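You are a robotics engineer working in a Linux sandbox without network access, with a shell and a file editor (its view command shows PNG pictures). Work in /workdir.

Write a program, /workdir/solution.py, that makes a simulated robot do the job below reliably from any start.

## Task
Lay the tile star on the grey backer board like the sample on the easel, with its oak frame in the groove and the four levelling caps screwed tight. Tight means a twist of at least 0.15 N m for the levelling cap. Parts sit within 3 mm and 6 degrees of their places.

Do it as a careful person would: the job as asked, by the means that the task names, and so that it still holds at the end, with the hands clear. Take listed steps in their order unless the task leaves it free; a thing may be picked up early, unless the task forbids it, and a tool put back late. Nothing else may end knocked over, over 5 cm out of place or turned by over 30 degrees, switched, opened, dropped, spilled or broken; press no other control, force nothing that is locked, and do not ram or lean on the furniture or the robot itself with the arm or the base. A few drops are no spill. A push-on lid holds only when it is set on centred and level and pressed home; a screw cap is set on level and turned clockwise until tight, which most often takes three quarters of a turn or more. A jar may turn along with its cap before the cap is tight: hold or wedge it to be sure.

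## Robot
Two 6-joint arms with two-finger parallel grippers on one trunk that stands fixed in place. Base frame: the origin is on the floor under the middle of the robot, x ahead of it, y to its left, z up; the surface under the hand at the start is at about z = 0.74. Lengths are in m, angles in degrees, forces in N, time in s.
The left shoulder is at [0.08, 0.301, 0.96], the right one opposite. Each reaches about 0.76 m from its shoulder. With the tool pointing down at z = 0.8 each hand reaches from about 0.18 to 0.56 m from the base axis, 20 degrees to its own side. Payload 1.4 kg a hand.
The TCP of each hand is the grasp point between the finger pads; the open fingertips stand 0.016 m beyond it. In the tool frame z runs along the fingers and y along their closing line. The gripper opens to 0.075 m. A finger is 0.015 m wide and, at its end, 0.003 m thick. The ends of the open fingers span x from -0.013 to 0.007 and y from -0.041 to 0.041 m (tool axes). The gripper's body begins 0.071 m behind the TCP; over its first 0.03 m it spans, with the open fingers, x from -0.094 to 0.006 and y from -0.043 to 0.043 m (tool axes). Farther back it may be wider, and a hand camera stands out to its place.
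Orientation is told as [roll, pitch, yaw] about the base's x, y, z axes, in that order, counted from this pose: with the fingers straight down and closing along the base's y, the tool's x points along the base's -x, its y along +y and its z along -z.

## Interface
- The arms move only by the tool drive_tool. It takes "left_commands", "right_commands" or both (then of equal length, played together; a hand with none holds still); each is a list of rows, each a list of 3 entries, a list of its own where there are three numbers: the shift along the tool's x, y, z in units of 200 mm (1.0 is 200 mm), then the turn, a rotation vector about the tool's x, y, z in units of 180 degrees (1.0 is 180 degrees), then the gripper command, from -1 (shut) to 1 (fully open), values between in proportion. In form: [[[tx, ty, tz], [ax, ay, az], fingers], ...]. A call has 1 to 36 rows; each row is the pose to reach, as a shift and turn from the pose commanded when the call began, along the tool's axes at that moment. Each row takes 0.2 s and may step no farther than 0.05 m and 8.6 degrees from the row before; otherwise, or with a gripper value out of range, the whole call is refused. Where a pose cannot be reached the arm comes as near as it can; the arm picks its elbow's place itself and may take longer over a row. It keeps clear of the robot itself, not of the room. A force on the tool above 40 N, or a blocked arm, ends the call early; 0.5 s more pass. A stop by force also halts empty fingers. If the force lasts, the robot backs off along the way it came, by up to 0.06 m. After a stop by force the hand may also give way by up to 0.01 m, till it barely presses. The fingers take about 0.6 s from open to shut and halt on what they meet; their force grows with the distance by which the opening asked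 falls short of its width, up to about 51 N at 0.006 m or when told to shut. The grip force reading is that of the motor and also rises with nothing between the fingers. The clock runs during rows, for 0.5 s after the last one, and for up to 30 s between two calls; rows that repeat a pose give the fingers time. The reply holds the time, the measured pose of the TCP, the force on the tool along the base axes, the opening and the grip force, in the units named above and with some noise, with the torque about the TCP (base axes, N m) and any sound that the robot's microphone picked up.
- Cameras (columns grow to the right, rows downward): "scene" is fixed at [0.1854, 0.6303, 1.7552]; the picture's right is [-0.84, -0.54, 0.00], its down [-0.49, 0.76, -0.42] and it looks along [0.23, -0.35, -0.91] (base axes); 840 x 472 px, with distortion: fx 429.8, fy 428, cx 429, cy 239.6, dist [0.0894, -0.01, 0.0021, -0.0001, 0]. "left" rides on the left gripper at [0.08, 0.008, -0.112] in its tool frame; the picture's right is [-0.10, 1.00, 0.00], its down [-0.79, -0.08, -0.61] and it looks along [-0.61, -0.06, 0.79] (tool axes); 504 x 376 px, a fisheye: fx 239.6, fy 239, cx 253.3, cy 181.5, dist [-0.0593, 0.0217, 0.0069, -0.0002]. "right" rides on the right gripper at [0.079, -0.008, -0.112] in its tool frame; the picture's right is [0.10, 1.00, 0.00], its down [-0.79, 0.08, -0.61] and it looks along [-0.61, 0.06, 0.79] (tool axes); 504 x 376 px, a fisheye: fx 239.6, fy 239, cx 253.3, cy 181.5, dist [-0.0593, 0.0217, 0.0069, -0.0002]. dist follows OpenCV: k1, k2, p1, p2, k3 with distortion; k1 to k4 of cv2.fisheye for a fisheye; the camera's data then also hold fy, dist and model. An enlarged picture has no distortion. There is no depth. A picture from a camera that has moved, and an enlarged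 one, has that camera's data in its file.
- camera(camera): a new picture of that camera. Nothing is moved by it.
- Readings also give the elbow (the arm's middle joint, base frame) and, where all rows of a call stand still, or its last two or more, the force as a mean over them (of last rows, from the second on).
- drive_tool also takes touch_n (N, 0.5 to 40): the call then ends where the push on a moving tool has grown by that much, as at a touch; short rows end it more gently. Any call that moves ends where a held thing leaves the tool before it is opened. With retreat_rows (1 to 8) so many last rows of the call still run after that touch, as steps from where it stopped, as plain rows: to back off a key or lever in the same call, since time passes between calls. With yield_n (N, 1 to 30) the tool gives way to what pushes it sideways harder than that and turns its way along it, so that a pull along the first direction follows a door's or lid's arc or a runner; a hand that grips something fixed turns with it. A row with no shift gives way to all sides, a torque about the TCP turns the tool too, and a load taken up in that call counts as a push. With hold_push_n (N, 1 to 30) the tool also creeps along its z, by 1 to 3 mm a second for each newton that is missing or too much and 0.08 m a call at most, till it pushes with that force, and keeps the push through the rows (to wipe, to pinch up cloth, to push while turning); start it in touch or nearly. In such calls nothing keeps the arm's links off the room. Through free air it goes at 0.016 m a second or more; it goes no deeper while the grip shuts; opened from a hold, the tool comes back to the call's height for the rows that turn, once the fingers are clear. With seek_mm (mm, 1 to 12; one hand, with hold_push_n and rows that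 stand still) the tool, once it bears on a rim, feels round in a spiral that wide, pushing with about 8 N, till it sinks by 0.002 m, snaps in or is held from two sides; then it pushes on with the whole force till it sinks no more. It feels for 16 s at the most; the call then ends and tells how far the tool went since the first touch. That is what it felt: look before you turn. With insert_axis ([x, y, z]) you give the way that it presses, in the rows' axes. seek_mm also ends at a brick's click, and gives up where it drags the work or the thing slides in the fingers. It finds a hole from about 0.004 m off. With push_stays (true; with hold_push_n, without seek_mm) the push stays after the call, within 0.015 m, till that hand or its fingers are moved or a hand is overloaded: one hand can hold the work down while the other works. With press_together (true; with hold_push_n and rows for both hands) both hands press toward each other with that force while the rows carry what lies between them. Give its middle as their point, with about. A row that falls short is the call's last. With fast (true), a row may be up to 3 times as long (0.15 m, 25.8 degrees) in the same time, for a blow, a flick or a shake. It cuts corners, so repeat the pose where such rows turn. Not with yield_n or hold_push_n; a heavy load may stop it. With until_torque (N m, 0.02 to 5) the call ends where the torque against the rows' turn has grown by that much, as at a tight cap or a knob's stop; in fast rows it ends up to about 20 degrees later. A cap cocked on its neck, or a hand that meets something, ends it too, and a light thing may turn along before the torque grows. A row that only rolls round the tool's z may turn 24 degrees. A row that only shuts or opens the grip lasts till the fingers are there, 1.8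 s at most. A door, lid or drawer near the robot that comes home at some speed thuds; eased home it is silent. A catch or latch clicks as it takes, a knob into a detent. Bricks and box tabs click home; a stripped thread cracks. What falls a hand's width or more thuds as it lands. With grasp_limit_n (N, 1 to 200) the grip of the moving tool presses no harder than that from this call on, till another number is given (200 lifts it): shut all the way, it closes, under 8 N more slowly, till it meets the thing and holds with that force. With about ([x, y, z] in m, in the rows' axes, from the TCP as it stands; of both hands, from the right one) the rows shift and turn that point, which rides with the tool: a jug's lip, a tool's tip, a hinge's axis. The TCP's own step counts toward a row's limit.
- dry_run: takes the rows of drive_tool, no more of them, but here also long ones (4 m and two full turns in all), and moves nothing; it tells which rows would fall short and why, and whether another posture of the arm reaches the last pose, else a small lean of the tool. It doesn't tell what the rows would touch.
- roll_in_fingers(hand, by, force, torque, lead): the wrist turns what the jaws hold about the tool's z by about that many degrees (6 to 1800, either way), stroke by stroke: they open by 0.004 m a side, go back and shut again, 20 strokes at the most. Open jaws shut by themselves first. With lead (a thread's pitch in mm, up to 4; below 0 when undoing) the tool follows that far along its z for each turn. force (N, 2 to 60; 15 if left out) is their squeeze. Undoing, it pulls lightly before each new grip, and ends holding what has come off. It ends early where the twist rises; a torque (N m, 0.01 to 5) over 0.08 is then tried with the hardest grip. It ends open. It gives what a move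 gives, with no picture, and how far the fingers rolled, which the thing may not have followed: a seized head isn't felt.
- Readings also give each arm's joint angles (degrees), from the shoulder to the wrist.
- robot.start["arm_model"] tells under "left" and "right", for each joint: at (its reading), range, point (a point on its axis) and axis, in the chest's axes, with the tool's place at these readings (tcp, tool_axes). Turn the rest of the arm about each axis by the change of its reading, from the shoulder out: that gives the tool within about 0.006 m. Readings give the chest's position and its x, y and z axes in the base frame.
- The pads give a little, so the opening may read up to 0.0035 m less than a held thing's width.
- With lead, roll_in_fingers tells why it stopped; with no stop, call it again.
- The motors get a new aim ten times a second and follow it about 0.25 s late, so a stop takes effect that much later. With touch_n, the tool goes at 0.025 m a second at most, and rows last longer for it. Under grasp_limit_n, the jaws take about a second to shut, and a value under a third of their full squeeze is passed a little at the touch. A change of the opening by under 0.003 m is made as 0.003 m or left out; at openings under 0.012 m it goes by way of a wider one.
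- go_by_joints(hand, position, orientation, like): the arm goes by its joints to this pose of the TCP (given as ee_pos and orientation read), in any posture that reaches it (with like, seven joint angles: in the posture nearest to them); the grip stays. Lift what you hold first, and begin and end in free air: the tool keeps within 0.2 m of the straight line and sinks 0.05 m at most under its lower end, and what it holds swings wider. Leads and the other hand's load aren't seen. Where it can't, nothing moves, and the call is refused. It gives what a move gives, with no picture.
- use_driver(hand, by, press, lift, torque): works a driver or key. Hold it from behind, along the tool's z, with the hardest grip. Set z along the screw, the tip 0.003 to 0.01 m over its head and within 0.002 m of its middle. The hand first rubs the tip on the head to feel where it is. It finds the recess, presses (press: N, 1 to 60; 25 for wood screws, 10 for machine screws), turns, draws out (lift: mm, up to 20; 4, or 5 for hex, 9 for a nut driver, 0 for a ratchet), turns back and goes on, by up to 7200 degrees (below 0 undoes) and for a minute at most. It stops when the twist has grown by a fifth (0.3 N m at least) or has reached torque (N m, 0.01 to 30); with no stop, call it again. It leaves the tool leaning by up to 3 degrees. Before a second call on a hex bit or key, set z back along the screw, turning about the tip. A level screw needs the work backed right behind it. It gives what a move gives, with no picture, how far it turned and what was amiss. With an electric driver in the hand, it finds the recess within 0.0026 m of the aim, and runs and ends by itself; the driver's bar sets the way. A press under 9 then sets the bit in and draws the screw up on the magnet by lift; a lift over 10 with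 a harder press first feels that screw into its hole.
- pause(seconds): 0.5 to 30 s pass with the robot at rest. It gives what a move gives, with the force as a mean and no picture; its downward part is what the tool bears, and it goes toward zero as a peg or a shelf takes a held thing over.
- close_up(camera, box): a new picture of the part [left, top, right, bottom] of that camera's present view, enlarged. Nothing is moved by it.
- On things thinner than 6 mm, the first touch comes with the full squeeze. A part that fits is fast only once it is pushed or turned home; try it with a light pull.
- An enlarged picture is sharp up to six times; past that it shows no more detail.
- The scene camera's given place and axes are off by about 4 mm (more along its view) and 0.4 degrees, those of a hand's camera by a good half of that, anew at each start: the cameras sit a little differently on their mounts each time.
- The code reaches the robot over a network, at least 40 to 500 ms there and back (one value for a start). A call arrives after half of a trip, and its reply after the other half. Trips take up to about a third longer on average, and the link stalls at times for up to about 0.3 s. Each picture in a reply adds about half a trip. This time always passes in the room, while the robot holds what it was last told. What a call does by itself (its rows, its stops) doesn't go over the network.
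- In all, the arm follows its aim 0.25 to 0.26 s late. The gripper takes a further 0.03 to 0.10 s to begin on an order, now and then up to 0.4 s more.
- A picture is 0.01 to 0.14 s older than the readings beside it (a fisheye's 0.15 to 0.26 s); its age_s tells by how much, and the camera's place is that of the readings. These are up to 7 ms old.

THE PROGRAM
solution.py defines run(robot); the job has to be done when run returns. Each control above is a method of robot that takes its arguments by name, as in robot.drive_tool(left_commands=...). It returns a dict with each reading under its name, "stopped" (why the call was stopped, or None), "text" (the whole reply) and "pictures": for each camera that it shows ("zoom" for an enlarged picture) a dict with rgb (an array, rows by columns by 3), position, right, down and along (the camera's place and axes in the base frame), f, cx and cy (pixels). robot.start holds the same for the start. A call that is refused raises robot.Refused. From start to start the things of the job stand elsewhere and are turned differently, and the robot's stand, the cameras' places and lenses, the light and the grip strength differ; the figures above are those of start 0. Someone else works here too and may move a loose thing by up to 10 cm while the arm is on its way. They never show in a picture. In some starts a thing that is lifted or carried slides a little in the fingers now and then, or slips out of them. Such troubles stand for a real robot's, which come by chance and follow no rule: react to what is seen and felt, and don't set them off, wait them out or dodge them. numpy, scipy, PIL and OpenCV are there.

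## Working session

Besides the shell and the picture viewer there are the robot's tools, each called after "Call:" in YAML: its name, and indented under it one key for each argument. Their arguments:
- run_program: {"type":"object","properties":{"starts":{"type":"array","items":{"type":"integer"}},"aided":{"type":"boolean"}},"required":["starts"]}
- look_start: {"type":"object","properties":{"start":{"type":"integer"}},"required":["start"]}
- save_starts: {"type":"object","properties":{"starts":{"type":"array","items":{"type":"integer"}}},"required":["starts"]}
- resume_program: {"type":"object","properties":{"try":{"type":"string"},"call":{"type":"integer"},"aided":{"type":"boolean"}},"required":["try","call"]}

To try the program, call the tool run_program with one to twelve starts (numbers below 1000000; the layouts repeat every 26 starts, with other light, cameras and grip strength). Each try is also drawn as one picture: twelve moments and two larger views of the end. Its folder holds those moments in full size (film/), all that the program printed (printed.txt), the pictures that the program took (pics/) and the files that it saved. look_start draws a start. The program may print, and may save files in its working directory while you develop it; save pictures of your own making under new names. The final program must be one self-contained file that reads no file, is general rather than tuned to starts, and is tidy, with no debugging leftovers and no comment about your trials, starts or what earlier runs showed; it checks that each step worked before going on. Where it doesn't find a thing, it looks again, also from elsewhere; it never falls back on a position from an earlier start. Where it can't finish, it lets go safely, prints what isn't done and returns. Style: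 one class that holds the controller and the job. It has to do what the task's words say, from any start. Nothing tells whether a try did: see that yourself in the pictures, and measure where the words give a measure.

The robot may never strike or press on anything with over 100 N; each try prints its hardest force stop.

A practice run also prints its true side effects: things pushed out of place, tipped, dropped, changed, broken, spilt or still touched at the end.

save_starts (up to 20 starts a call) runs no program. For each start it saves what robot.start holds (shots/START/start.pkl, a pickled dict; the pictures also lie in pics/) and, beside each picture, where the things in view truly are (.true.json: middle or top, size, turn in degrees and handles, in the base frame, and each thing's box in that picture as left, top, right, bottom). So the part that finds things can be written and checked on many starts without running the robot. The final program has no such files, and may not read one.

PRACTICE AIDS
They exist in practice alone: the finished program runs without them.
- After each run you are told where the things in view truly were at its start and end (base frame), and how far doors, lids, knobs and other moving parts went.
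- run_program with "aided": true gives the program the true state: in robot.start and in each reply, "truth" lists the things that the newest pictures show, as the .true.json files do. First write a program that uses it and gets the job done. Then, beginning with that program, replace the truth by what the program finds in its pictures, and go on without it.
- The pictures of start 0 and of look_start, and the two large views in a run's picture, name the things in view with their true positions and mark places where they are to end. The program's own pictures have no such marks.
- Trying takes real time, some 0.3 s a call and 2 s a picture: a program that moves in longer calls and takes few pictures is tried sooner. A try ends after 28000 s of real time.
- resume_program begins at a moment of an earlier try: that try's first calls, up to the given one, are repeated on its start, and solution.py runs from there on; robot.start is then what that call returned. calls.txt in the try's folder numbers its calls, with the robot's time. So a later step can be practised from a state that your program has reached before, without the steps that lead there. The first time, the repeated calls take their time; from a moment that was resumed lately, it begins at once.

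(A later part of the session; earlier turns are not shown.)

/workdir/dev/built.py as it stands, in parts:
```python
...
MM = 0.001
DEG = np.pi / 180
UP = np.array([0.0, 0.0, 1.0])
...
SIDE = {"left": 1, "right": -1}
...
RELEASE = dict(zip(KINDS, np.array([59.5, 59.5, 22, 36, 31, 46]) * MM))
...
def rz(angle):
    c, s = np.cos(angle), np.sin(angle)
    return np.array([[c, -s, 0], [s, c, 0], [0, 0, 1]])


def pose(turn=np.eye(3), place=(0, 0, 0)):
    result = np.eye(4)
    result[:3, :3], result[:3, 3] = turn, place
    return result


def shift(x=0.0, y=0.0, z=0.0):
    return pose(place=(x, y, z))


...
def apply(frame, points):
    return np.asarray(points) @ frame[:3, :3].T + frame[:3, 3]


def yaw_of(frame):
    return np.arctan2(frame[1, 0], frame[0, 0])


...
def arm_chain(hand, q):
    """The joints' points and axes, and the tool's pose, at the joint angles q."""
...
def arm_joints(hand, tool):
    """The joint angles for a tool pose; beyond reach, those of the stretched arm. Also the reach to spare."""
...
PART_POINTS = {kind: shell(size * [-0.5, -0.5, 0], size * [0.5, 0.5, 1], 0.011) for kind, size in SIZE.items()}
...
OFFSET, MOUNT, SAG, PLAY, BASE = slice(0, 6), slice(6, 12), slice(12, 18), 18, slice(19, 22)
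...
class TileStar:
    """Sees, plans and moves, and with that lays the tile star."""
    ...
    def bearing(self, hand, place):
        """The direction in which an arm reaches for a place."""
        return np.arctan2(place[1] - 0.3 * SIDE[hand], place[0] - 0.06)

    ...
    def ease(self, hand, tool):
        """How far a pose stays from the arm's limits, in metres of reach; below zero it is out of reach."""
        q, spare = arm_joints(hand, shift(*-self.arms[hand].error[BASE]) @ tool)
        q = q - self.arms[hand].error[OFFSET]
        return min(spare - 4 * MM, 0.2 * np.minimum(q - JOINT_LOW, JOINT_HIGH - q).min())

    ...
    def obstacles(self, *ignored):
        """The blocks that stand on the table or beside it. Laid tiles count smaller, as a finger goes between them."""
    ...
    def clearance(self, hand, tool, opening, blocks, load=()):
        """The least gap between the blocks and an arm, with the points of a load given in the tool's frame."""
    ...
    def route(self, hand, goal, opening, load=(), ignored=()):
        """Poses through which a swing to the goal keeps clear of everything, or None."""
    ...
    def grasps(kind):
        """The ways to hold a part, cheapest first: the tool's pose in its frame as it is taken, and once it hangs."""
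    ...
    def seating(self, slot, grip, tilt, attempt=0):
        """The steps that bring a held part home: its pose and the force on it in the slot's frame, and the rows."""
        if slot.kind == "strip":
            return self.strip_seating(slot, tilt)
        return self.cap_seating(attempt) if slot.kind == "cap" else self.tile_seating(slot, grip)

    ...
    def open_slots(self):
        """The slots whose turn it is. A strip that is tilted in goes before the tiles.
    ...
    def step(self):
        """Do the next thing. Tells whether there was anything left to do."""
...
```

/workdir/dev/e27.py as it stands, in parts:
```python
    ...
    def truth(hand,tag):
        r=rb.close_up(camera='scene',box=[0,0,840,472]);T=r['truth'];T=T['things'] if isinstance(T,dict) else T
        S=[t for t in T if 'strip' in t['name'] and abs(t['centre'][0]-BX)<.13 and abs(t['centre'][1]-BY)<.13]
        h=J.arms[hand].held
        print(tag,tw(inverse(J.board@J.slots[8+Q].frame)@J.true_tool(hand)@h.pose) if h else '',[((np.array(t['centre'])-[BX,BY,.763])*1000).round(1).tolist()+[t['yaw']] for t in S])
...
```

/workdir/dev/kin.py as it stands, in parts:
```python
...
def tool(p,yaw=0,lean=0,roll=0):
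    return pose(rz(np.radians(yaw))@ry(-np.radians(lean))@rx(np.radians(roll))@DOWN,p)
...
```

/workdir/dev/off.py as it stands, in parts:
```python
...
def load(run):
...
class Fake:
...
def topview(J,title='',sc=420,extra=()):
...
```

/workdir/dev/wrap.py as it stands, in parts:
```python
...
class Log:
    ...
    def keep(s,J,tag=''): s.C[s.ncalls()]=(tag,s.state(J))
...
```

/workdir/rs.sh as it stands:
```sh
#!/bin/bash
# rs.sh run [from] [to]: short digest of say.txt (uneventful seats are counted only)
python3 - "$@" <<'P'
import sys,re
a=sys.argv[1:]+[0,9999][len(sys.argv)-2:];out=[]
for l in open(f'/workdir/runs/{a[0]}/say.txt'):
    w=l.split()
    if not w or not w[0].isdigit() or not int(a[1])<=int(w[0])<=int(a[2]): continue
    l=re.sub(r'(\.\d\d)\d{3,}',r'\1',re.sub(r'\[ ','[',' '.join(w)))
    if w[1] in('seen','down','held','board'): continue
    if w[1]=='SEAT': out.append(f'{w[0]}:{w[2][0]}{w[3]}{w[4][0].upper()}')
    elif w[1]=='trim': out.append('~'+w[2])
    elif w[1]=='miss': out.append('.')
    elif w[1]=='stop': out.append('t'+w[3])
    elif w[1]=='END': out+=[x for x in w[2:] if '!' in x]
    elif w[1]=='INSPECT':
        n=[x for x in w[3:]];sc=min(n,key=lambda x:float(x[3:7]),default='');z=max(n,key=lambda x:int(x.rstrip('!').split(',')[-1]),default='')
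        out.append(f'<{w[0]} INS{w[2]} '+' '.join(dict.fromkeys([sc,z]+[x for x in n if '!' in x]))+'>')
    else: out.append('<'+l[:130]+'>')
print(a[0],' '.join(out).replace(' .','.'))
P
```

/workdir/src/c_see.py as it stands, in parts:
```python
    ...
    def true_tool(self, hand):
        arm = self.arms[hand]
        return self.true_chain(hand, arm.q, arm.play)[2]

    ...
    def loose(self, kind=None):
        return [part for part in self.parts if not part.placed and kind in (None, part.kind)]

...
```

```bash
cd /workdir && cat src/d_move.py dev/wrap.py dev/all.py dev/res.py; cat dev/off.py; ./rs.sh 048_start5
```

```text
    # ---- Moving ----

    def take_reply(self, reply):
        for hand, arm in self.arms.items():
            self.note_joints(hand, arm_joints(hand, self.tool_reading(reply, hand))[0])
            arm.opening = reply[hand + "_opening"]
        return reply

    def motor_joints(self, hand, tool):
        """The joint readings at which the tool truly has this pose, apart from the base joint's play."""
        q = arm_joints(hand, shift(*-self.arms[hand].error[BASE]) @ tool)[0]
        return q - self.joint_errors(hand, q - self.arms[hand].error[OFFSET], 0.0)

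    def resync(self, hand):
        """Make the commanded pose, from which all rows count, a known one again."""
        arm = self.arms[hand]
        aim = arm_chain(hand, arm.q)[2]
        angles = Rotation.from_matrix(aim[:3, :3] @ DOWN).as_euler("xyz", degrees=True)
        try:
            reply = self.robot.go_by_joints(hand=hand, position=aim[:3, 3].tolist(), orientation=angles.tolist())
        except self.robot.Refused:
            return
        self.take_reply(reply)
        arm.aim, arm.in_sync = aim, True

    def send(self, hand, aims, grips=None, **options):
        """Play commanded poses as rows. A stop resets the commanded poses of both arms. Gives the last reply."""
        arm = self.arms[hand]
        rows, last = [], arm.aim
        for aim, grip in zip(aims, grips or [arm.grip] * len(aims)):
            step = to_twist(inverse(last) @ aim)
            count = int(max(np.linalg.norm(step[3:]) / 0.048, np.linalg.norm(step[:3]) / (8.3 * DEG))) + 1
            rows += [(last @ from_twist(step * k / count), grip) for k in range(1, count + 1)]
            last = aim
        for first in range(0, len(rows), 36):
            chunk = rows[first:first + 36]
            twists = [to_twist(inverse(arm.aim) @ aim) for aim, _ in chunk]
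            commands = [[(twist[3:] / 0.2).tolist(), (twist[:3] / np.pi).tolist(), float(grip)]
                        for twist, (_, grip) in zip(twists, chunk)]
            reply = self.take_reply(self.robot.drive_tool(**{hand + "_commands": commands}, **options))
            arm.aim, arm.grip = chunk[-1]
            if reply["stopped"] or "out of reach" in reply["text"]:
                for side, each in self.arms.items():
                    each.aim, each.in_sync = arm_chain(side, each.q)[2], False
                break
        if arm.held and arm.opening < 4 * MM:
            self.forget(arm.held.part)
            self.doubts.append((self.true_tool(hand) @ arm.held.pose)[:3, 3])
            arm.held = None
            raise Setback("a part slipped out of the fingers")
        return reply

    def follow(self, hand, path, grips=None, springs=None, **options):
        """Lead the joints along a path, each commanded ahead by as much as friction and play hold it back.

        With springs, the joints are commanded farther by those angles, so that the tool presses.
        """
        arm = self.arms[hand]
        slack = arm.error[PLAY] * np.eye(6)[0]
        trend = arm.play * np.eye(6)[0]
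        last, aims = arm.q - slack * trend, []
        moved, droop = np.zeros((2, 6))
        if arm.held:
            centre = (self.true_chain(hand, path[-1], 0.0)[2] @ arm.held.pose)[:3, 3]
            droop = self.spring(hand, path[-1], centre, UP * WEIGHT[arm.held.part.kind])
        for q, spring in zip(path, springs or [0] * len(path)):
            trend = np.clip(trend + (q - last) / (0.03 * DEG), -1, 1)
            moved = np.clip(moved + (q - last) / (0.3 * FRICTION), -1, 1)
            aims.append(arm_chain(hand, q + slack * trend + FRICTION * moved + droop + spring)[2])
            last = q
        return self.send(hand, aims + aims[-1:], grips and grips + grips[-1:], **options)

    def swing(self, hand, goals, grip=None):
        """Move by the joints through true tool poses, easing in and out."""
        arm = self.arms[hand]
        if not arm.in_sync:
            self.resync(hand)
        path, last = [], arm.q
        for goal in goals:
            q = self.motor_joints(hand, goal)
            step = to_twist(inverse(arm_chain(hand, last)[2]) @ arm_chain(hand, q)[2])
            count = int(max(np.linalg.norm(step[3:]) / 0.03, np.abs(q - last).max() / (6 * DEG))) + 2
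            shares = np.arange(1, count + 1) / count
            path += [last + (q - last) * share for share in shares - np.sin(2 * np.pi * shares) / 9]
            last = q
        return self.follow(hand, path, grip is not None and [grip] * len(path) or None)

    def slide(self, hand, goals, pace=8 * MM, **options):
        """Move on straight lines through true tool poses, by the pace in each row."""
        path, last = [], self.true_tool(hand)
        for goal in goals:
            step = to_twist(inverse(last) @ goal)
            count = int(max(np.linalg.norm(step[3:]), 0.1 * np.linalg.norm(step[:3])) / pace) + 1
            path += [self.motor_joints(hand, last @ from_twist(step * k / count)) for k in range(1, count + 1)]
            last = goal
        return self.follow(hand, path, **options)

    def spring(self, hand, q, point, force, torque=0.0):
        """How far the joints must be commanded past q to exert a force at a point, and a torque about the vertical."""
        points, axes, _ = self.true_chain(hand, q, 0.0)
        return (np.cross(axes, point - points) @ force + axes[:, 2] * torque) / STIFFNESS

    def bear(self, hand, grip, steps, **options):
        """Lead a point of the hand through steps of (pose, force to exert, rows). The grip is the tool's pose in it."""
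        path, springs = [], []
        last, before = self.true_tool(hand) @ inverse(grip), np.zeros(3)
        for goal, force, rows in steps:
            step = to_twist(inverse(last) @ goal)
            for share in np.arange(1, rows + 1) / rows:
                frame = last @ from_twist(step * share)
                path.append(self.motor_joints(hand, frame @ grip))
                springs.append(self.spring(hand, path[-1], frame[:3, 3], before + (force - before) * share))
            last, before = goal, force
        return self.follow(hand, path, springs=springs, **options)

    def relax(self, hand):
        """Command the pose that the arm has got to, so that it stops pressing."""
        return self.send(hand, [arm_chain(hand, self.arms[hand].q)[2]] * 2)

    def set_fingers(self, hand, opening, **options):
        arm = self.arms[hand]
        return self.send(hand, [arm.aim] * 2, [2 * opening / OPEN - 1] * 2, **options)

    def bearing(self, hand, place):
        """The direction in which an arm reaches for a place."""
        return np.arctan2(place[1] - 0.3 * SIDE[hand], place[0] - 0.06)

    @staticmethod
    def tool_pose(place, yaw, lean=0.0, roll=0.0):
        """A tool that points down, its fingertips leaning ahead along the yaw and rolled about that line."""
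        return pose(rz(yaw) @ rx(roll) @ ry(-lean) @ DOWN, place)

    def ease(self, hand, tool):
        """How far a pose stays from the arm's limits, in metres of reach; below zero it is out of reach."""
        q, spare = arm_joints(hand, shift(*-self.arms[hand].error[BASE]) @ tool)
        q = q - self.arms[hand].error[OFFSET]
        return min(spare - 4 * MM, 0.2 * np.minimum(q - JOINT_LOW, JOINT_HIGH - q).min())

    def stance(self, hand, place, distance, spin=0.0, lean=0.0, roll=0.0):
        """A tool pose that points at a place from a distance, leaning more where reach calls for it."""
        for more in np.arange(0, 45, 5) * DEG:
            tool = self.tool_pose(place, self.bearing(hand, place) + spin * SIDE[hand], lean + more,
                                  roll * SIDE[hand]) @ shift(z=-distance)
            if self.ease(hand, tool) > 5 * MM:
                return tool
        return None

    def polar(self, hand, bearing, radius, z, lean=0.0):
        """A tool pose given from an arm's base, with the bearing counted outward."""
        yaw = bearing * SIDE[hand]
        return self.tool_pose([0.06 + radius * np.cos(yaw), 0.3 * SIDE[hand] + radius * np.sin(yaw), z], yaw, lean)


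# ======== dev wrapper ========
import sys, pickle, time, traceback, copy
class Log:
    def __init__(s,robot): s.r=robot;s.L=[];s.Refused=robot.Refused;s.start=robot.start;s.add('start',{},robot.start);s.base=0;s.C={};s.S=[];s.T=[]
    def add(s,n,k,r):
        d={a:b for a,b in r.items() if a not in('pictures',)}
        d['pictures']={c:{a:b for a,b in p.items() if a!='rgb'} for c,p in r.get('pictures',{}).items()}
        s.L.append((n,k,d))
    def __getattr__(s,n):
        def f(**k):
            r=getattr(s.r,n)(**k);s.add(n,k,r);return r
        return f
    def say(s,*a): s.T.append(' '.join(map(str,(s.ncalls(),*a))))
    def peek(s,J,h,F,t): J.look(h,[150,40,355,245]);s.say('peek',t,max((apply(inverse(F)@J.true_tool(h),[0.006,k*J.arms[h].opening/2,TIP])/MM for k in(1,-1)),key=lambda p:p[1]),J.arms[h].opening,round(J.ease(h,J.true_tool(h))/MM))
    def note(s,**k): s.L.append(('note',k,{}))
    def ncalls(s): return s.base+sum(n not in('note','start') for n,_,_ in s.L)
    def state(s,J): return pickle.dumps({k:([] if k=='sightings' else v) for k,v in J.__dict__.items() if k not in('robot','last','info','warm') and not callable(v)})
    def keep(s,J,tag=''): s.C[s.ncalls()]=(tag,s.state(J))
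    def restore(s,run,call):
        J=TileStar.__new__(TileStar);J.__dict__.update(pickle.loads(pickle.load(open(f'/workdir/runs/{run}/keep.pkl','rb'))[call][1]));J.robot=s;s.base=call;return J
    def save(s): open('say.txt','w').write('\n'.join(s.T)+'\n');pickle.dump(s.L,open('log.pkl','wb'));pickle.dump(s.C,open('keep.pkl','wb'));pickle.dump(s.S,open('snaps.pkl','wb'))
_look=TileStar.look
def _logged_look(J,hand,box=WIDE_VIEW,margin=11):
    v=_look(J,hand,box,margin);rb=J.robot;rb.S.append((rb.ncalls(),sys._getframe(1+(margin!=11)).f_code.co_name,hand,dict(rb.L[-1][2]['pictures']['zoom'],margin=margin),rb.state(J)));return v
TileStar.look=_logged_look
_follow=TileStar.follow
def _logged_follow(J,hand,path,grips=None,springs=None,**k):
    a=J.arms[hand];q0=a.q;c0=arm_joints(hand,a.aim)[0];r=_follow(J,hand,path,grips,springs,**k)
    if not springs and a.in_sync: J.robot.note(tag='follow',hand=hand,q0=q0,c0=c0,path=np.array(path),cmd=arm_joints(hand,a.aim)[0],q=a.q,held=a.held and a.held.part.kind)
    if r['stopped'] and 'torque grew' not in r['stopped'] or 'out of reach' in r['text']: J.robot.say('STOP',r['stopped'],[l[:150] for l in r['text'].split('\n') if 'reach' in l])
    if 'sound' in r['text'] or 'crack' in r['text']: J.robot.say('SOUND',[l for l in r['text'].split('\n') if 'sound' in l or 'crack' in l])
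    return r
TileStar.follow=_logged_follow
np.set_printoptions(precision=2,suppress=True,linewidth=200)
def tw(T): return (to_twist(T)[[3,4,5,0,1,2]]/[MM,MM,MM,DEG,DEG,DEG]).round(1)
def run(robot):
    global print
    rb=Log(robot);print=lambda *a:(rb.say('!!',*a),sys.stdout.write(' '.join(map(str,(rb.ncalls(),*a)))+'\n'))
    try: main(rb)
    except Exception as e: print('CRASH',repr(e)[:150],[(f.name,f.lineno) for f in traceback.extract_tb(e.__traceback__)[-3:]])
    finally: rb.save()
def main(rb):
    TileStar(rb).do_job()
def main(rb):
    J=rb.restore(RUN,CALL)
    try:
        if STEPS:
            for k in range(STEPS):
                rb.keep(J)
                try: J.step()
                except Setback as e: print('Setback',e)
        else: J.work()
    except Unfinished as e: print('Not finished',e)
# offline helpers: build the class from src and feed it logged pictures
import sys,glob,os,pickle,json,time
sys.path.insert(0,'/workdir')
from sheet import sheet
_src=''.join(open(f).read() for f in sorted(glob.glob('/workdir/src/[a-y]_*.py')))
open('/workdir/dev/built.py','w').write(_src+'\ndef tw(T): return (to_twist(T)[[3,4,5,0,1,2]]/[MM,MM,MM,DEG,DEG,DEG]).round(1)\n')
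from dev.built import *
np.set_printoptions(precision=4,suppress=True,linewidth=200)
def load(run):
    run=(glob.glob(f'/workdir/runs/{run}') or sorted(glob.glob(f'/workdir/runs/{run}*')))[0]
    L=pickle.load(open(run+'/log.pkl','rb'))
    fs=[f for f in sorted(glob.glob(run+'/pics/*.png'),key=lambda f:int(f.split('/')[-1].split('_')[0])) if '/000_' not in f]
    k=0
    for n,a,r in L[1:]:
        for c,p in r.get('pictures',{}).items():
            p['file']=fs[k];k+=1
    return L
class Fake:
    def __init__(s,L): s.start=L[0][2];s.next=None
    def say(s,*a): s.said=a
    def keep(s,*a): pass
    Refused=KeyError
    def close_up(s,**k):
        p=dict(s.next);p['rgb']=cv2.imread(p['file'])[:,:,::-1].copy();return {'pictures':{'zoom':p}}
def views(run):
    L=load(run);rb=Fake(L);J=TileStar(rb);V=[]
    for n,a,r in L[1:]:
        for h in SIDE:
            if h+'_ee_pos' in r: J.note_joints(h,arm_joints(h,J.tool_reading(r,h))[0]);J.arms[h].opening=r[h+'_opening']
        if n=='close_up' and a['camera'] in SIDE:
            rb.next=r['pictures']['zoom'];v=J.look(a['camera']);v.file=rb.next['file'];V.append(v)
    return J,V
def truth(s):
    T={}
    for f in glob.glob(f'/workdir/shots/{s%26}/pics/*.true.json'):
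        for t in json.load(open(f))['things']: T[tuple(t['centre'])]=t
    return [({'b':'blue','g':'green','o':'strip','l':'cap'}[t['name'][0]],np.array(t['centre']),t['yaw']) for t in T.values()]
def draw(J,v,items,mask=True):
    im=np.clip(v.rgb*1.15,0,255).astype(np.uint8)[:,:,::-1].copy()
    if mask: im[cv2.morphologyEx(v.free,cv2.MORPH_GRADIENT,np.ones((2,2),np.uint8))>0]=(255,128,0)
    for E,T,txt in items:
        X=apply(inverse(J.camera_of(v))@T,E[:,0]);u=J.project(v,X)
        for p in u[X[:,2]>.02]: cv2.circle(im,tuple(np.round(np.clip(p,-999,999)*8).astype(int).tolist()),8,(0,255,255),-1,cv2.LINE_AA,3)
        cv2.putText(im,txt,tuple(np.clip(u.mean(0),5,470).astype(int).tolist()),0,0.5,(255,0,255),1)
    return im
def tagged(run):
    J,V=views(run);L=load(run);tags=[a['tag'] for n,a,r in L if n=='note' and 'tag' in a]
    for v,t in zip(V,tags): v.tag=t
    return J,V
def recal(J,V):
    for v in V:
        if v.tag=='board0':
            f=J.spot_board(v)
            if J.board is None: J.board=pose(rz(yaw_of(f.pose)),[*f.pose[:2,3],0.757])
            J.add_sighting(v,f);J.calibrate(5)
        if v.tag=='board':
            f=J.fit(v,EDGES['board'],J.board,[2*DEG]*3+[8*MM]*3,reach=10*MM)
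            if f.score>0.7: J.add_sighting(v,f);J.calibrate()
        if v.tag=='finger': J.fit_fingers(v)
        if v.tag=='easel' and J.easel is None: J.easel=J.spot_easel(v).pose
def dataset():
    D=pickle.load(open('/workdir/v/D.pkl','rb'))
    for J,V in D.values():
        for v in V: v.rgb=v.rgb.astype(np.float32)
    return D

def snaps(run):
    run=f'/workdir/runs/{run}';S=pickle.load(open(run+'/snaps.pkl','rb'))
    fs=sorted(glob.glob(run+'/pics/*zoom.png'),key=lambda f:int(f.split('/')[-1].split('_')[0]))[-len(S):]
    def get(k):
        n,fn,hand,p,st=S[k];J=TileStar.__new__(TileStar);J.__dict__.update(pickle.loads(st));J.robot=Fake([(0,0,0)]);J.robot.next=dict(p,file=fs[k]);v=J.look(hand,margin=p.get('margin',11));v.file=fs[k];v.call=n;v.fn=fn;return J,v
    return get,[(s[0],s[1]) for s in S]
def grid(ims,cols=3,w=420,name='v/a.png'):
    ims=[cv2.resize(im,(w,w),interpolation=cv2.INTER_AREA) for im in ims];ims+=[ims[0]*0]*(-len(ims)%cols)
    cv2.imwrite('/workdir/'+name,np.vstack([np.hstack(ims[k:k+cols]) for k in range(0,len(ims),cols)]))
def layout(s):
    J=TileStar(Fake([(0,0,pickle.load(open(f'/workdir/shots/{s}/start.pkl','rb')))]));(x,y),T=pickle.load(open('/workdir/v/layouts.pkl','rb'))[s]
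    x,y={1:(.565,.01),8:(.465,-.04)}.get(s,(x,y));J.board=flat((x,y),TABLE+BED_HEIGHT,0);J.easel=pose(ry(-60*DEG),(x+.282,y,.7565+.141))
    for a in J.arms.values(): a.error[:]=0;a.error[BASE]=[.006,0,0]
    J.parts=[SimpleNamespace(kind=k,number=i,cleared=0,placed=False,pose=flat(c,TABLE,yaw*DEG+{'blue':np.pi/2}.get(k,0))) for i,(k,c,yaw) in enumerate(T)]
    return J
def topview(J,title='',sc=420,extra=()):
    im=np.full((int(.75*sc),int(1.3*sc),3),235,np.uint8);px=lambda P:np.c_[(.65-P[:,1])*sc,(.92-P[:,0])*sc].astype(np.int32)
    def box(b,col): F,h=b;cv2.fillConvexPoly(im,cv2.convexHull(px(apply(F,np.array(list(product((-1,1),repeat=3)))*h))),col)
    for b in J.easel_blocks()[::-1]: box(b,(150,190,210) if b[0][2,3]<.8 else (200,215,225))
    box(J.board_block(),(160,160,160))
    for p in J.parts:
        box(part_block(p.kind,p.pose),{'blue':(200,60,0),'green':(0,150,0),'strip':(0,80,140),'cap':(0,0,220)}[p.kind])
    for P in extra: cv2.polylines(im,[px(np.array(P))],False,(255,0,255),1)
    for y in(.3,-.3): cv2.circle(im,tuple(px(np.array([[.06,y]]))[0].tolist()),int(.69*sc),(0,0,0))
    cv2.putText(im,title,(5,20),0,.6,(0,0,0));cv2.rectangle(im,(0,0),im.shape[1::-1],(0,0,0));return im
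048_start5 64:s0R ~0.4. 82:b3R. 96:b1L. 109:b2L. b1:0.42/0.6/5,3,0! <123 INS3 s0:0.87/0.6/4,1,0/0.87,1 b1:0.97/0.9/3,0,0/0.97,1> <123 MOVE blue left False [0.49 0.14] [0.42 0.18] 30 3.9> 142:b0R. 155:g2R. 169:g1R. 182:g3R. <189 MOVE strip left False [0.62 0.27] [0.45 0.35] 60 2.9> <201 !! Cannot go on: there is no way to get at a part or at its place> <202 !! Not done: a green tile is not laid, a frame strip is not laid, a frame strip is not laid, a frame strip is not laid, a leve>
```

```bash
cd /workdir && cat > t74.py <<'E'
from dev.off import *
def state(run,call):
    K=pickle.load(open(f'runs/{run}/keep.pkl','rb'));J=TileStar.__new__(TileStar);J.__dict__.update(pickle.loads(K[call][1]));J.robot=Fake([(0,0,0)]);return J
if __name__=='__main__':
    J=state('048_start5',189)
    print(J.board[:3,3],yaw_of(J.board)/DEG,[ (h,a.error[BASE]/MM) for h,a in J.arms.items()])
    slots=J.open_slots();print([(s.kind,s.quarter) for s in slots]);slot=slots[0]
    blocks=J.obstacles()
    for hand in SIDE:
        for g in J.grasps('green'):
            frame=J.board@slot.frame
            steps=J.seating(slot,g.grip,0)[::-1]
            tools=[frame@step@g.grip for step,_,_ in steps[:-1:len(steps)//5+1]+steps[-1:]]
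            e=[J.ease(hand,t) for t in tools]
            if min(e)>-.015:
                c=[J.clearance(hand,t,RELEASE['green'],blocks) for t in tools]
                print(hand,np.round(g.way,3),(np.array(e)/MM).round(0),(np.array(c)/MM).round(1))
    print(J.easel[:3,3]-J.board[:3,3])
E
OMP_NUM_THREADS=1 python3 t74.py; grep -n "def easel_blocks" -A22 src/*.py
```

```text
[ 0.5842 -0.0482  0.7565] -0.9367369647756671 [('left', array([2.2689, 0.4054, 4.6601])), ('right', array([13.7521, -0.4081, -0.8327]))]
[('green', 0)]
left [0.82 0.   0.  ] [21. 22. -2.  2.  0.] [ 1.6  1.   6.4  9.8 23.9]
left [0.873 0.    0.   ] [31. 32.  9. 13. 11.] [-2.5 -3.5  6.4  9.8 23.6]
left [0.733 0.017 0.   ] [19. 19. -6. -2. -5.] [-2.6 -1.9 -0.2  0.6 14.1]
left [0.82  0.017 0.   ] [36. 37. 12. 16. 14.] [-2.  -1.9 -1.   0.2 14.2]
left [0.873 0.017 0.   ] [45. 46. 23. 27. 25.] [-2.2 -1.9 -1.4 -0.2 14.2]
right [0.82 0.   0.  ] [ 16.  12. -11.  -8. -10.] [ 1.6  0.9  6.4  9.8 23.9]
right [0.873 0.    0.   ] [25. 22. -1.  3.  1.] [-2.  -3.6  6.4  9.8 23.6]
right [0.82  0.017 0.   ] [29. 26.  2.  6.  3.] [-2.  -1.9 -1.   0.2 14.2]
right [0.873 0.017 0.   ] [39. 35. 12. 16. 14.] [-2.2 -1.9 -1.4 -0.2 14.2]
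[ 0.2832 -0.0108  0.1438]
src/c_see.py:299:    def easel_blocks(self):
src/c_see.py-300-        if self.easel is None:
src/c_see.py-301-            return [block(self.board, (0.17, -0.17, -0.02), (0.45, 0.17, 0.3))]
src/c_see.py-302-        foot = pose(rz(yaw_of(self.easel)), [*self.easel[:2, 3], TABLE])
src/c_see.py-303-        return [block(self.easel, (-0.129, -0.131, -0.05), (0.129, 0.131, 0.023)),
src/c_see.py-304-                block(self.easel, (-0.05, -0.05, 0), (0.05, 0.05, 0.033)),
src/c_see.py-305-                block(foot, (-0.087, -0.142, 0), (0.12, 0.142, 0.03)),
src/c_see.py-306-                block(foot, (-0.055, -0.12, 0), (0.11, 0.12, 0.06))]
src/c_see.py-307-
src/c_see.py-308-    def board_block(self):
src/c_see.py-309-        return block(self.board, (-0.125, -0.125, -BED_HEIGHT), (0.125, 0.125, 0))
src/c_see.py-310-
src/c_see.py-311-    @staticmethod
src/c_see.py-312-    def read_tile(plan, guess):
src/c_see.py-313-        """Tell a tile's kind and turn from its pattern. Gives the kind, the pose and how clear the pattern is."""
src/c_see.py-314-        x, y = np.meshgrid(*[np.arange(-24, 25, 3.0)] * 2)
src/c_see.py-315-        inside = {"blue": (28 - x - 2 * np.abs(y)) / 2.24, "green": (x + y) / 1.41}
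src/c_see.py-316-        readings = []
src/c_see.py-317-        for (kind, depth), quarter in product(inside.items(), range(4)):
src/c_see.py-318-            frame = guess @ pose(rz(quarter * np.pi / 2))
src/c_see.py-319-            cells = (apply(frame, np.dstack([x, y, 0 * x]) * MM) - plan.places[0, 0]) @ plan.axes / plan.cell
src/c_see.py-320-            cells = cells.astype(np.float32)
src/c_see.py-321-            colours = np.log(cv2.remap(plan.rgb, cells[..., 0], cells[..., 1], cv2.INTER_LINEAR) + 8)
```

```bash
cd /workdir && cat > t75.py <<'E'
from t74 import *
J=state('048_start5',189)
for p in J.loose('strip'):
    ends=apply(p.pose,[[-.0955,0,0],[0,0,0],[.0955,0,0]]);print(p.pose[:2,3],round(yaw_of(p.pose)/DEG),[np.hypot(*(ends[:,:2]-[.06,y]-J.arms[h].error[BASE][:2]).T) for h,y in(('left',.3),('right',-.3))])
print([(k,c,y) for k,c,y in truth(5) if k=='strip'])
print([(k,c,y) for k,c,y in truth(22) if k=='strip'])
cv2.imwrite('v/a.png',topview(J,sc=600))
J=state('048_start22',237)
for h,a in J.arms.items(): print(h,a.parked,a.held and a.held.part.kind,J.true_tool(h)[:3,3],a.opening,J.clearance(h,J.true_tool(h),a.opening,J.obstacles()))
E
OMP_NUM_THREADS=1 python3 t75.py; ./rs.sh 048_start22; grep -n "def park" -A22 src/*.py
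```

```text
[0.6231 0.2664] 89 [array([0.5746, 0.5619, 0.5653]), array([0.723 , 0.7894, 0.8612])]
[0.82   0.2016] 87 [array([0.7778, 0.7641, 0.7623]), array([0.8459, 0.8994, 0.9595])]
[ 0.7298 -0.3567] 74 [array([0.9866, 0.9367, 0.8942]), array([0.6477, 0.6584, 0.6825])]
[('strip', array([0.599, 0.274, 0.752]), -90.0), ('strip', array([ 0.716, -0.346,  0.752]), 75.0), ('strip', array([0.797, 0.214, 0.752]), -91.0), ('strip', array([ 0.57 , -0.324,  0.752]), -157.0)]
[('strip', array([0.465, 0.258, 0.752]), 96.0), ('strip', array([ 0.554, -0.233,  0.752]), -58.0), ('strip', array([0.627, 0.193, 0.752]), -177.0), ('strip', array([ 0.763, -0.223,  0.752]), 111.0)]
left True None [0.3141 0.4796 0.9698] 0.0219 0.12665163513343067
right False strip [ 0.7657 -0.1664  0.8237] 0.0108 0.031668740330258585
048_start22 64:b2L. 77:b1L. 90:b3L. 104:b0R. 118:g1L. 132:g2R. 146:g0L. 160:g3R. 174:s0L. 190:s3R. 206:s2L. <215 MOVE strip right False [0.77 -0.22] [0.48 -0.23] 0 19.9> <223 !! Setback: the fingers did not get hold> <229 MOVE strip right False [0.77 -0.21] [0.48 -0.23] 0 19.6> <237 !! Setback: there is no clear way> <237 !! Setback: there is no clear way> <237 !! Setback: there is no clear way> <237 !! Setback: there is no clear way> <237 !! Setback: there is no clear way> <237 !! Setback: there is no clear way> <237 !! Setback: there is no clear way> <237 !! Setback: there is no clear way> <237 !! Setback: there is no clear way> <237 !! Setback: there is no clear way> <237 !! Setback: there is no clear way> 248:s1R. s0:0.95/0.6/1,1,0! <264 INS3 s3:0.79/0.5/1,0,0/0.80,1 g3:0.95/0.9/0,0,0/0.98,2> 270:c0L. t1420 t1422 349:c3R. t1414 t1417 428:c1L. t1431 t1433 507:c2R. t1435 t1442 <585 INS3 s3:0.82/0.6/1,0,0/0.82,0 s0:0.85/0.6/0,1,0/0.85,1> <586 !! The star is laid and framed, and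 its caps are tight>
src/f_start.py:4:    def park(self, hand):
src/f_start.py-5-        goal = self.polar(hand, 35 * DEG, 0.31, 0.97)
src/f_start.py-6-        way = self.parts and self.route(hand, goal, self.arms[hand].opening)
src/f_start.py-7-        self.swing(hand, way or [goal])
src/f_start.py-8-        self.arms[hand].parked = True
src/f_start.py-9-
src/f_start.py-10-    def find_board(self, hand):
src/f_start.py-11-        """Look about for the board, then calibrate the arm on it from several sides."""
src/f_start.py-12-        for bearing, radius, z in ((-30, 0.46, 0.95), (-42, 0.44, 0.98), (-18, 0.46, 0.98), (-30, 0.36, 1.0)):
src/f_start.py-13-            self.swing(hand, [self.polar(hand, bearing * DEG, radius, z, 8 * DEG)], grip=1.0)
src/f_start.py-14-            view = self.look(hand)
src/f_start.py-15-            found = self.spot_board(view)
src/f_start.py-16-            if found.score > 0.7:
src/f_start.py-17-                break
src/f_start.py-18-        else:
src/f_start.py-19-            raise Unfinished("the board was not found")
src/f_start.py-20-        if self.board is None:
src/f_start.py-21-            self.board = flat(found.pose[:2, 3], TABLE + BED_HEIGHT, yaw_of(found.pose))
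src/f_start.py-22-        self.add_sighting(view, found)
src/f_start.py-23-        self.calibrate(5)
src/f_start.py-24-        target = self.board[:3, 3] - rz(self.bearing(hand, self.board[:3, 3]))[:, 0] * 0.03
src/f_start.py-25-        for distance, *angles in ((0.15, 35, 15, 0), (0.10, 60, 10, -15), (0.13, 5, 30, 15), (0.16, -25, 5, 10),
src/f_start.py-26-                                  (0.10, -55, 15, 0), (0.09, 0, 10, -15)):
```

```bash
cd /workdir && cat > t76.py <<'E'
from t74 import *
K=pickle.load(open('runs/048_start22/keep.pkl','rb'));print([k for k in K if 200<k<260])
J=state('048_start22',237)
hand='right';held=J.arms[hand].held
print(len(J.failures))
load=apply(held.pose,PART_POINTS['strip']);blocks=J.obstacles(held.part)
start=J.true_tool(hand);print('start',J.clearance(hand,start,0.011,blocks,load),J.ease(hand,start),arm_joints(hand,start)[0]/DEG)
for h,goal in J.failures[1:]:
    print(goal[:3,3],round(J.clearance(hand,goal,0.011,blocks,load),4),round(J.ease(hand,goal),4),(arm_joints(hand,goal)[0]/DEG).round(),J.route(hand,goal,0.011,load,[held.part]) is not None)
def drawn_back(tool, rise, back): return shift(*UP * rise - rz(J.bearing(hand, tool[:3, 3]))[:, 0] * back) @ tool
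goal=J.failures[1][1]
def leg(a,b):
    q=[arm_joints(hand,t)[0] for t in(a,b)]
    return round(min(J.clearance(hand,arm_chain(hand,x)[2],0.011,blocks,load) for x in np.linspace(*q,20)[1:])/MM),round(J.ease(hand,b)/MM)
for rise in(.015,.04,.08,.14):
    for out in(0,.06,.15,.25):
        a=drawn_back(start,rise,out);print(rise,out,leg(start,a),[(leg(a,drawn_back(goal,rise,b)),leg(drawn_back(goal,rise,b),goal)) for b in(0,.06)])
cv2.imwrite('v/a.png',topview(J,sc=600))
E
OMP_NUM_THREADS=1 python3 t76.py
```

```text
[215, 223, 229, 237, 242, 257]
12
start -0.0016250732087572939 -0.0039118366674248915 [  7.6642  86.8821  13.7608  30.8122  -1.7994 -81.7688]
[ 0.4305 -0.2324  0.8102] 0.035 0.1487 [ 10.  32. 103.  35.  -2. -10.] False
[ 0.4555 -0.2323  0.8102] 0.035 0.1248 [ 9. 37. 95. 38. -2. -9.] False
[ 0.4617 -0.2346  0.8102] 0.035 0.1192 [  8.  38.  93.  41.  -6. -38.] False
[ 0.4304 -0.2074  0.8102] 0.035 0.1435 [ 14.  33. 101.  36.  -2. -13.] False
[ 0.4306 -0.2574  0.8102] 0.035 0.1523 [  6.  31. 104.  34.  -1.  -6.] False
[ 0.4367 -0.2347  0.8102] 0.035 0.1431 [  9.  33. 101.  38.  -7. -38.] False
[ 0.4556 -0.2573  0.8102] 0.035 0.1282 [ 6. 36. 96. 38. -1. -6.] False
[ 0.4055 -0.2325  0.8102] 0.035 0.1723 [ 11.  27. 110.  32.  -2. -10.] False
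[ 0.4554 -0.2073  0.8102] 0.035 0.1199 [ 13.  38.  93.  39.  -2. -13.] False
[ 0.4054 -0.2075  0.8102] 0.035 0.1668 [ 14.  28. 108.  33.  -3. -14.] False
[ 0.4805 -0.2322  0.8102] 0.035 0.1009 [ 9. 42. 86. 42. -2. -9.] False
0.015 0 (-4, -5) [((-4, 145), (35, 149)), ((-5, 190), (35, 149))]
0.015 0.06 (-3, 55) [((4, 145), (35, 149)), ((5, 190), (35, 149))]
0.015 0.15 (-2, 117) [((27, 145), (35, 149)), ((30, 190), (35, 149))]
0.015 0.25 (-2, 120) [((24, 145), (35, 149)), ((25, 190), (35, 149))]
0.04 0 (-6, -8) [((-6, 136), (35, 149)), ((-5, 170), (35, 149))]
0.04 0.06 (-4, 52) [((4, 136), (35, 149)), ((5, 170), (35, 149))]
0.04 0.15 (-3, 117) [((52, 136), (35, 149)), ((55, 170), (35, 149))]
0.04 0.25 (-2, 120) [((50, 136), (35, 149)), ((50, 170), (35, 149))]
0.08 0 (-6, -14) [((-5, 120), (35, 149)), ((-5, 139), (35, 149))]
0.08 0.06 (-5, 44) [((13, 120), (35, 149)), ((15, 139), (35, 149))]
0.08 0.15 (-4, 117) [((87, 120), (35, 149)), ((90, 139), (35, 149))]
0.08 0.25 (-2, 120) [((91, 120), (35, 149)), ((91, 139), (35, 149))]
0.14 0 (-6, -30) [((11, 79), (35, 149)), ((12, 92), (35, 149))]
0.14 0.06 (-6, 27) [((42, 79), (35, 149)), ((44, 92), (35, 149))]
0.14 0.15 (-4, 110) [((116, 79), (35, 149)), ((111, 92), (35, 149))]
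0.14 0.25 (-4, 120) [((143, 79), (35, 149)), ((111, 92), (35, 149))]
```

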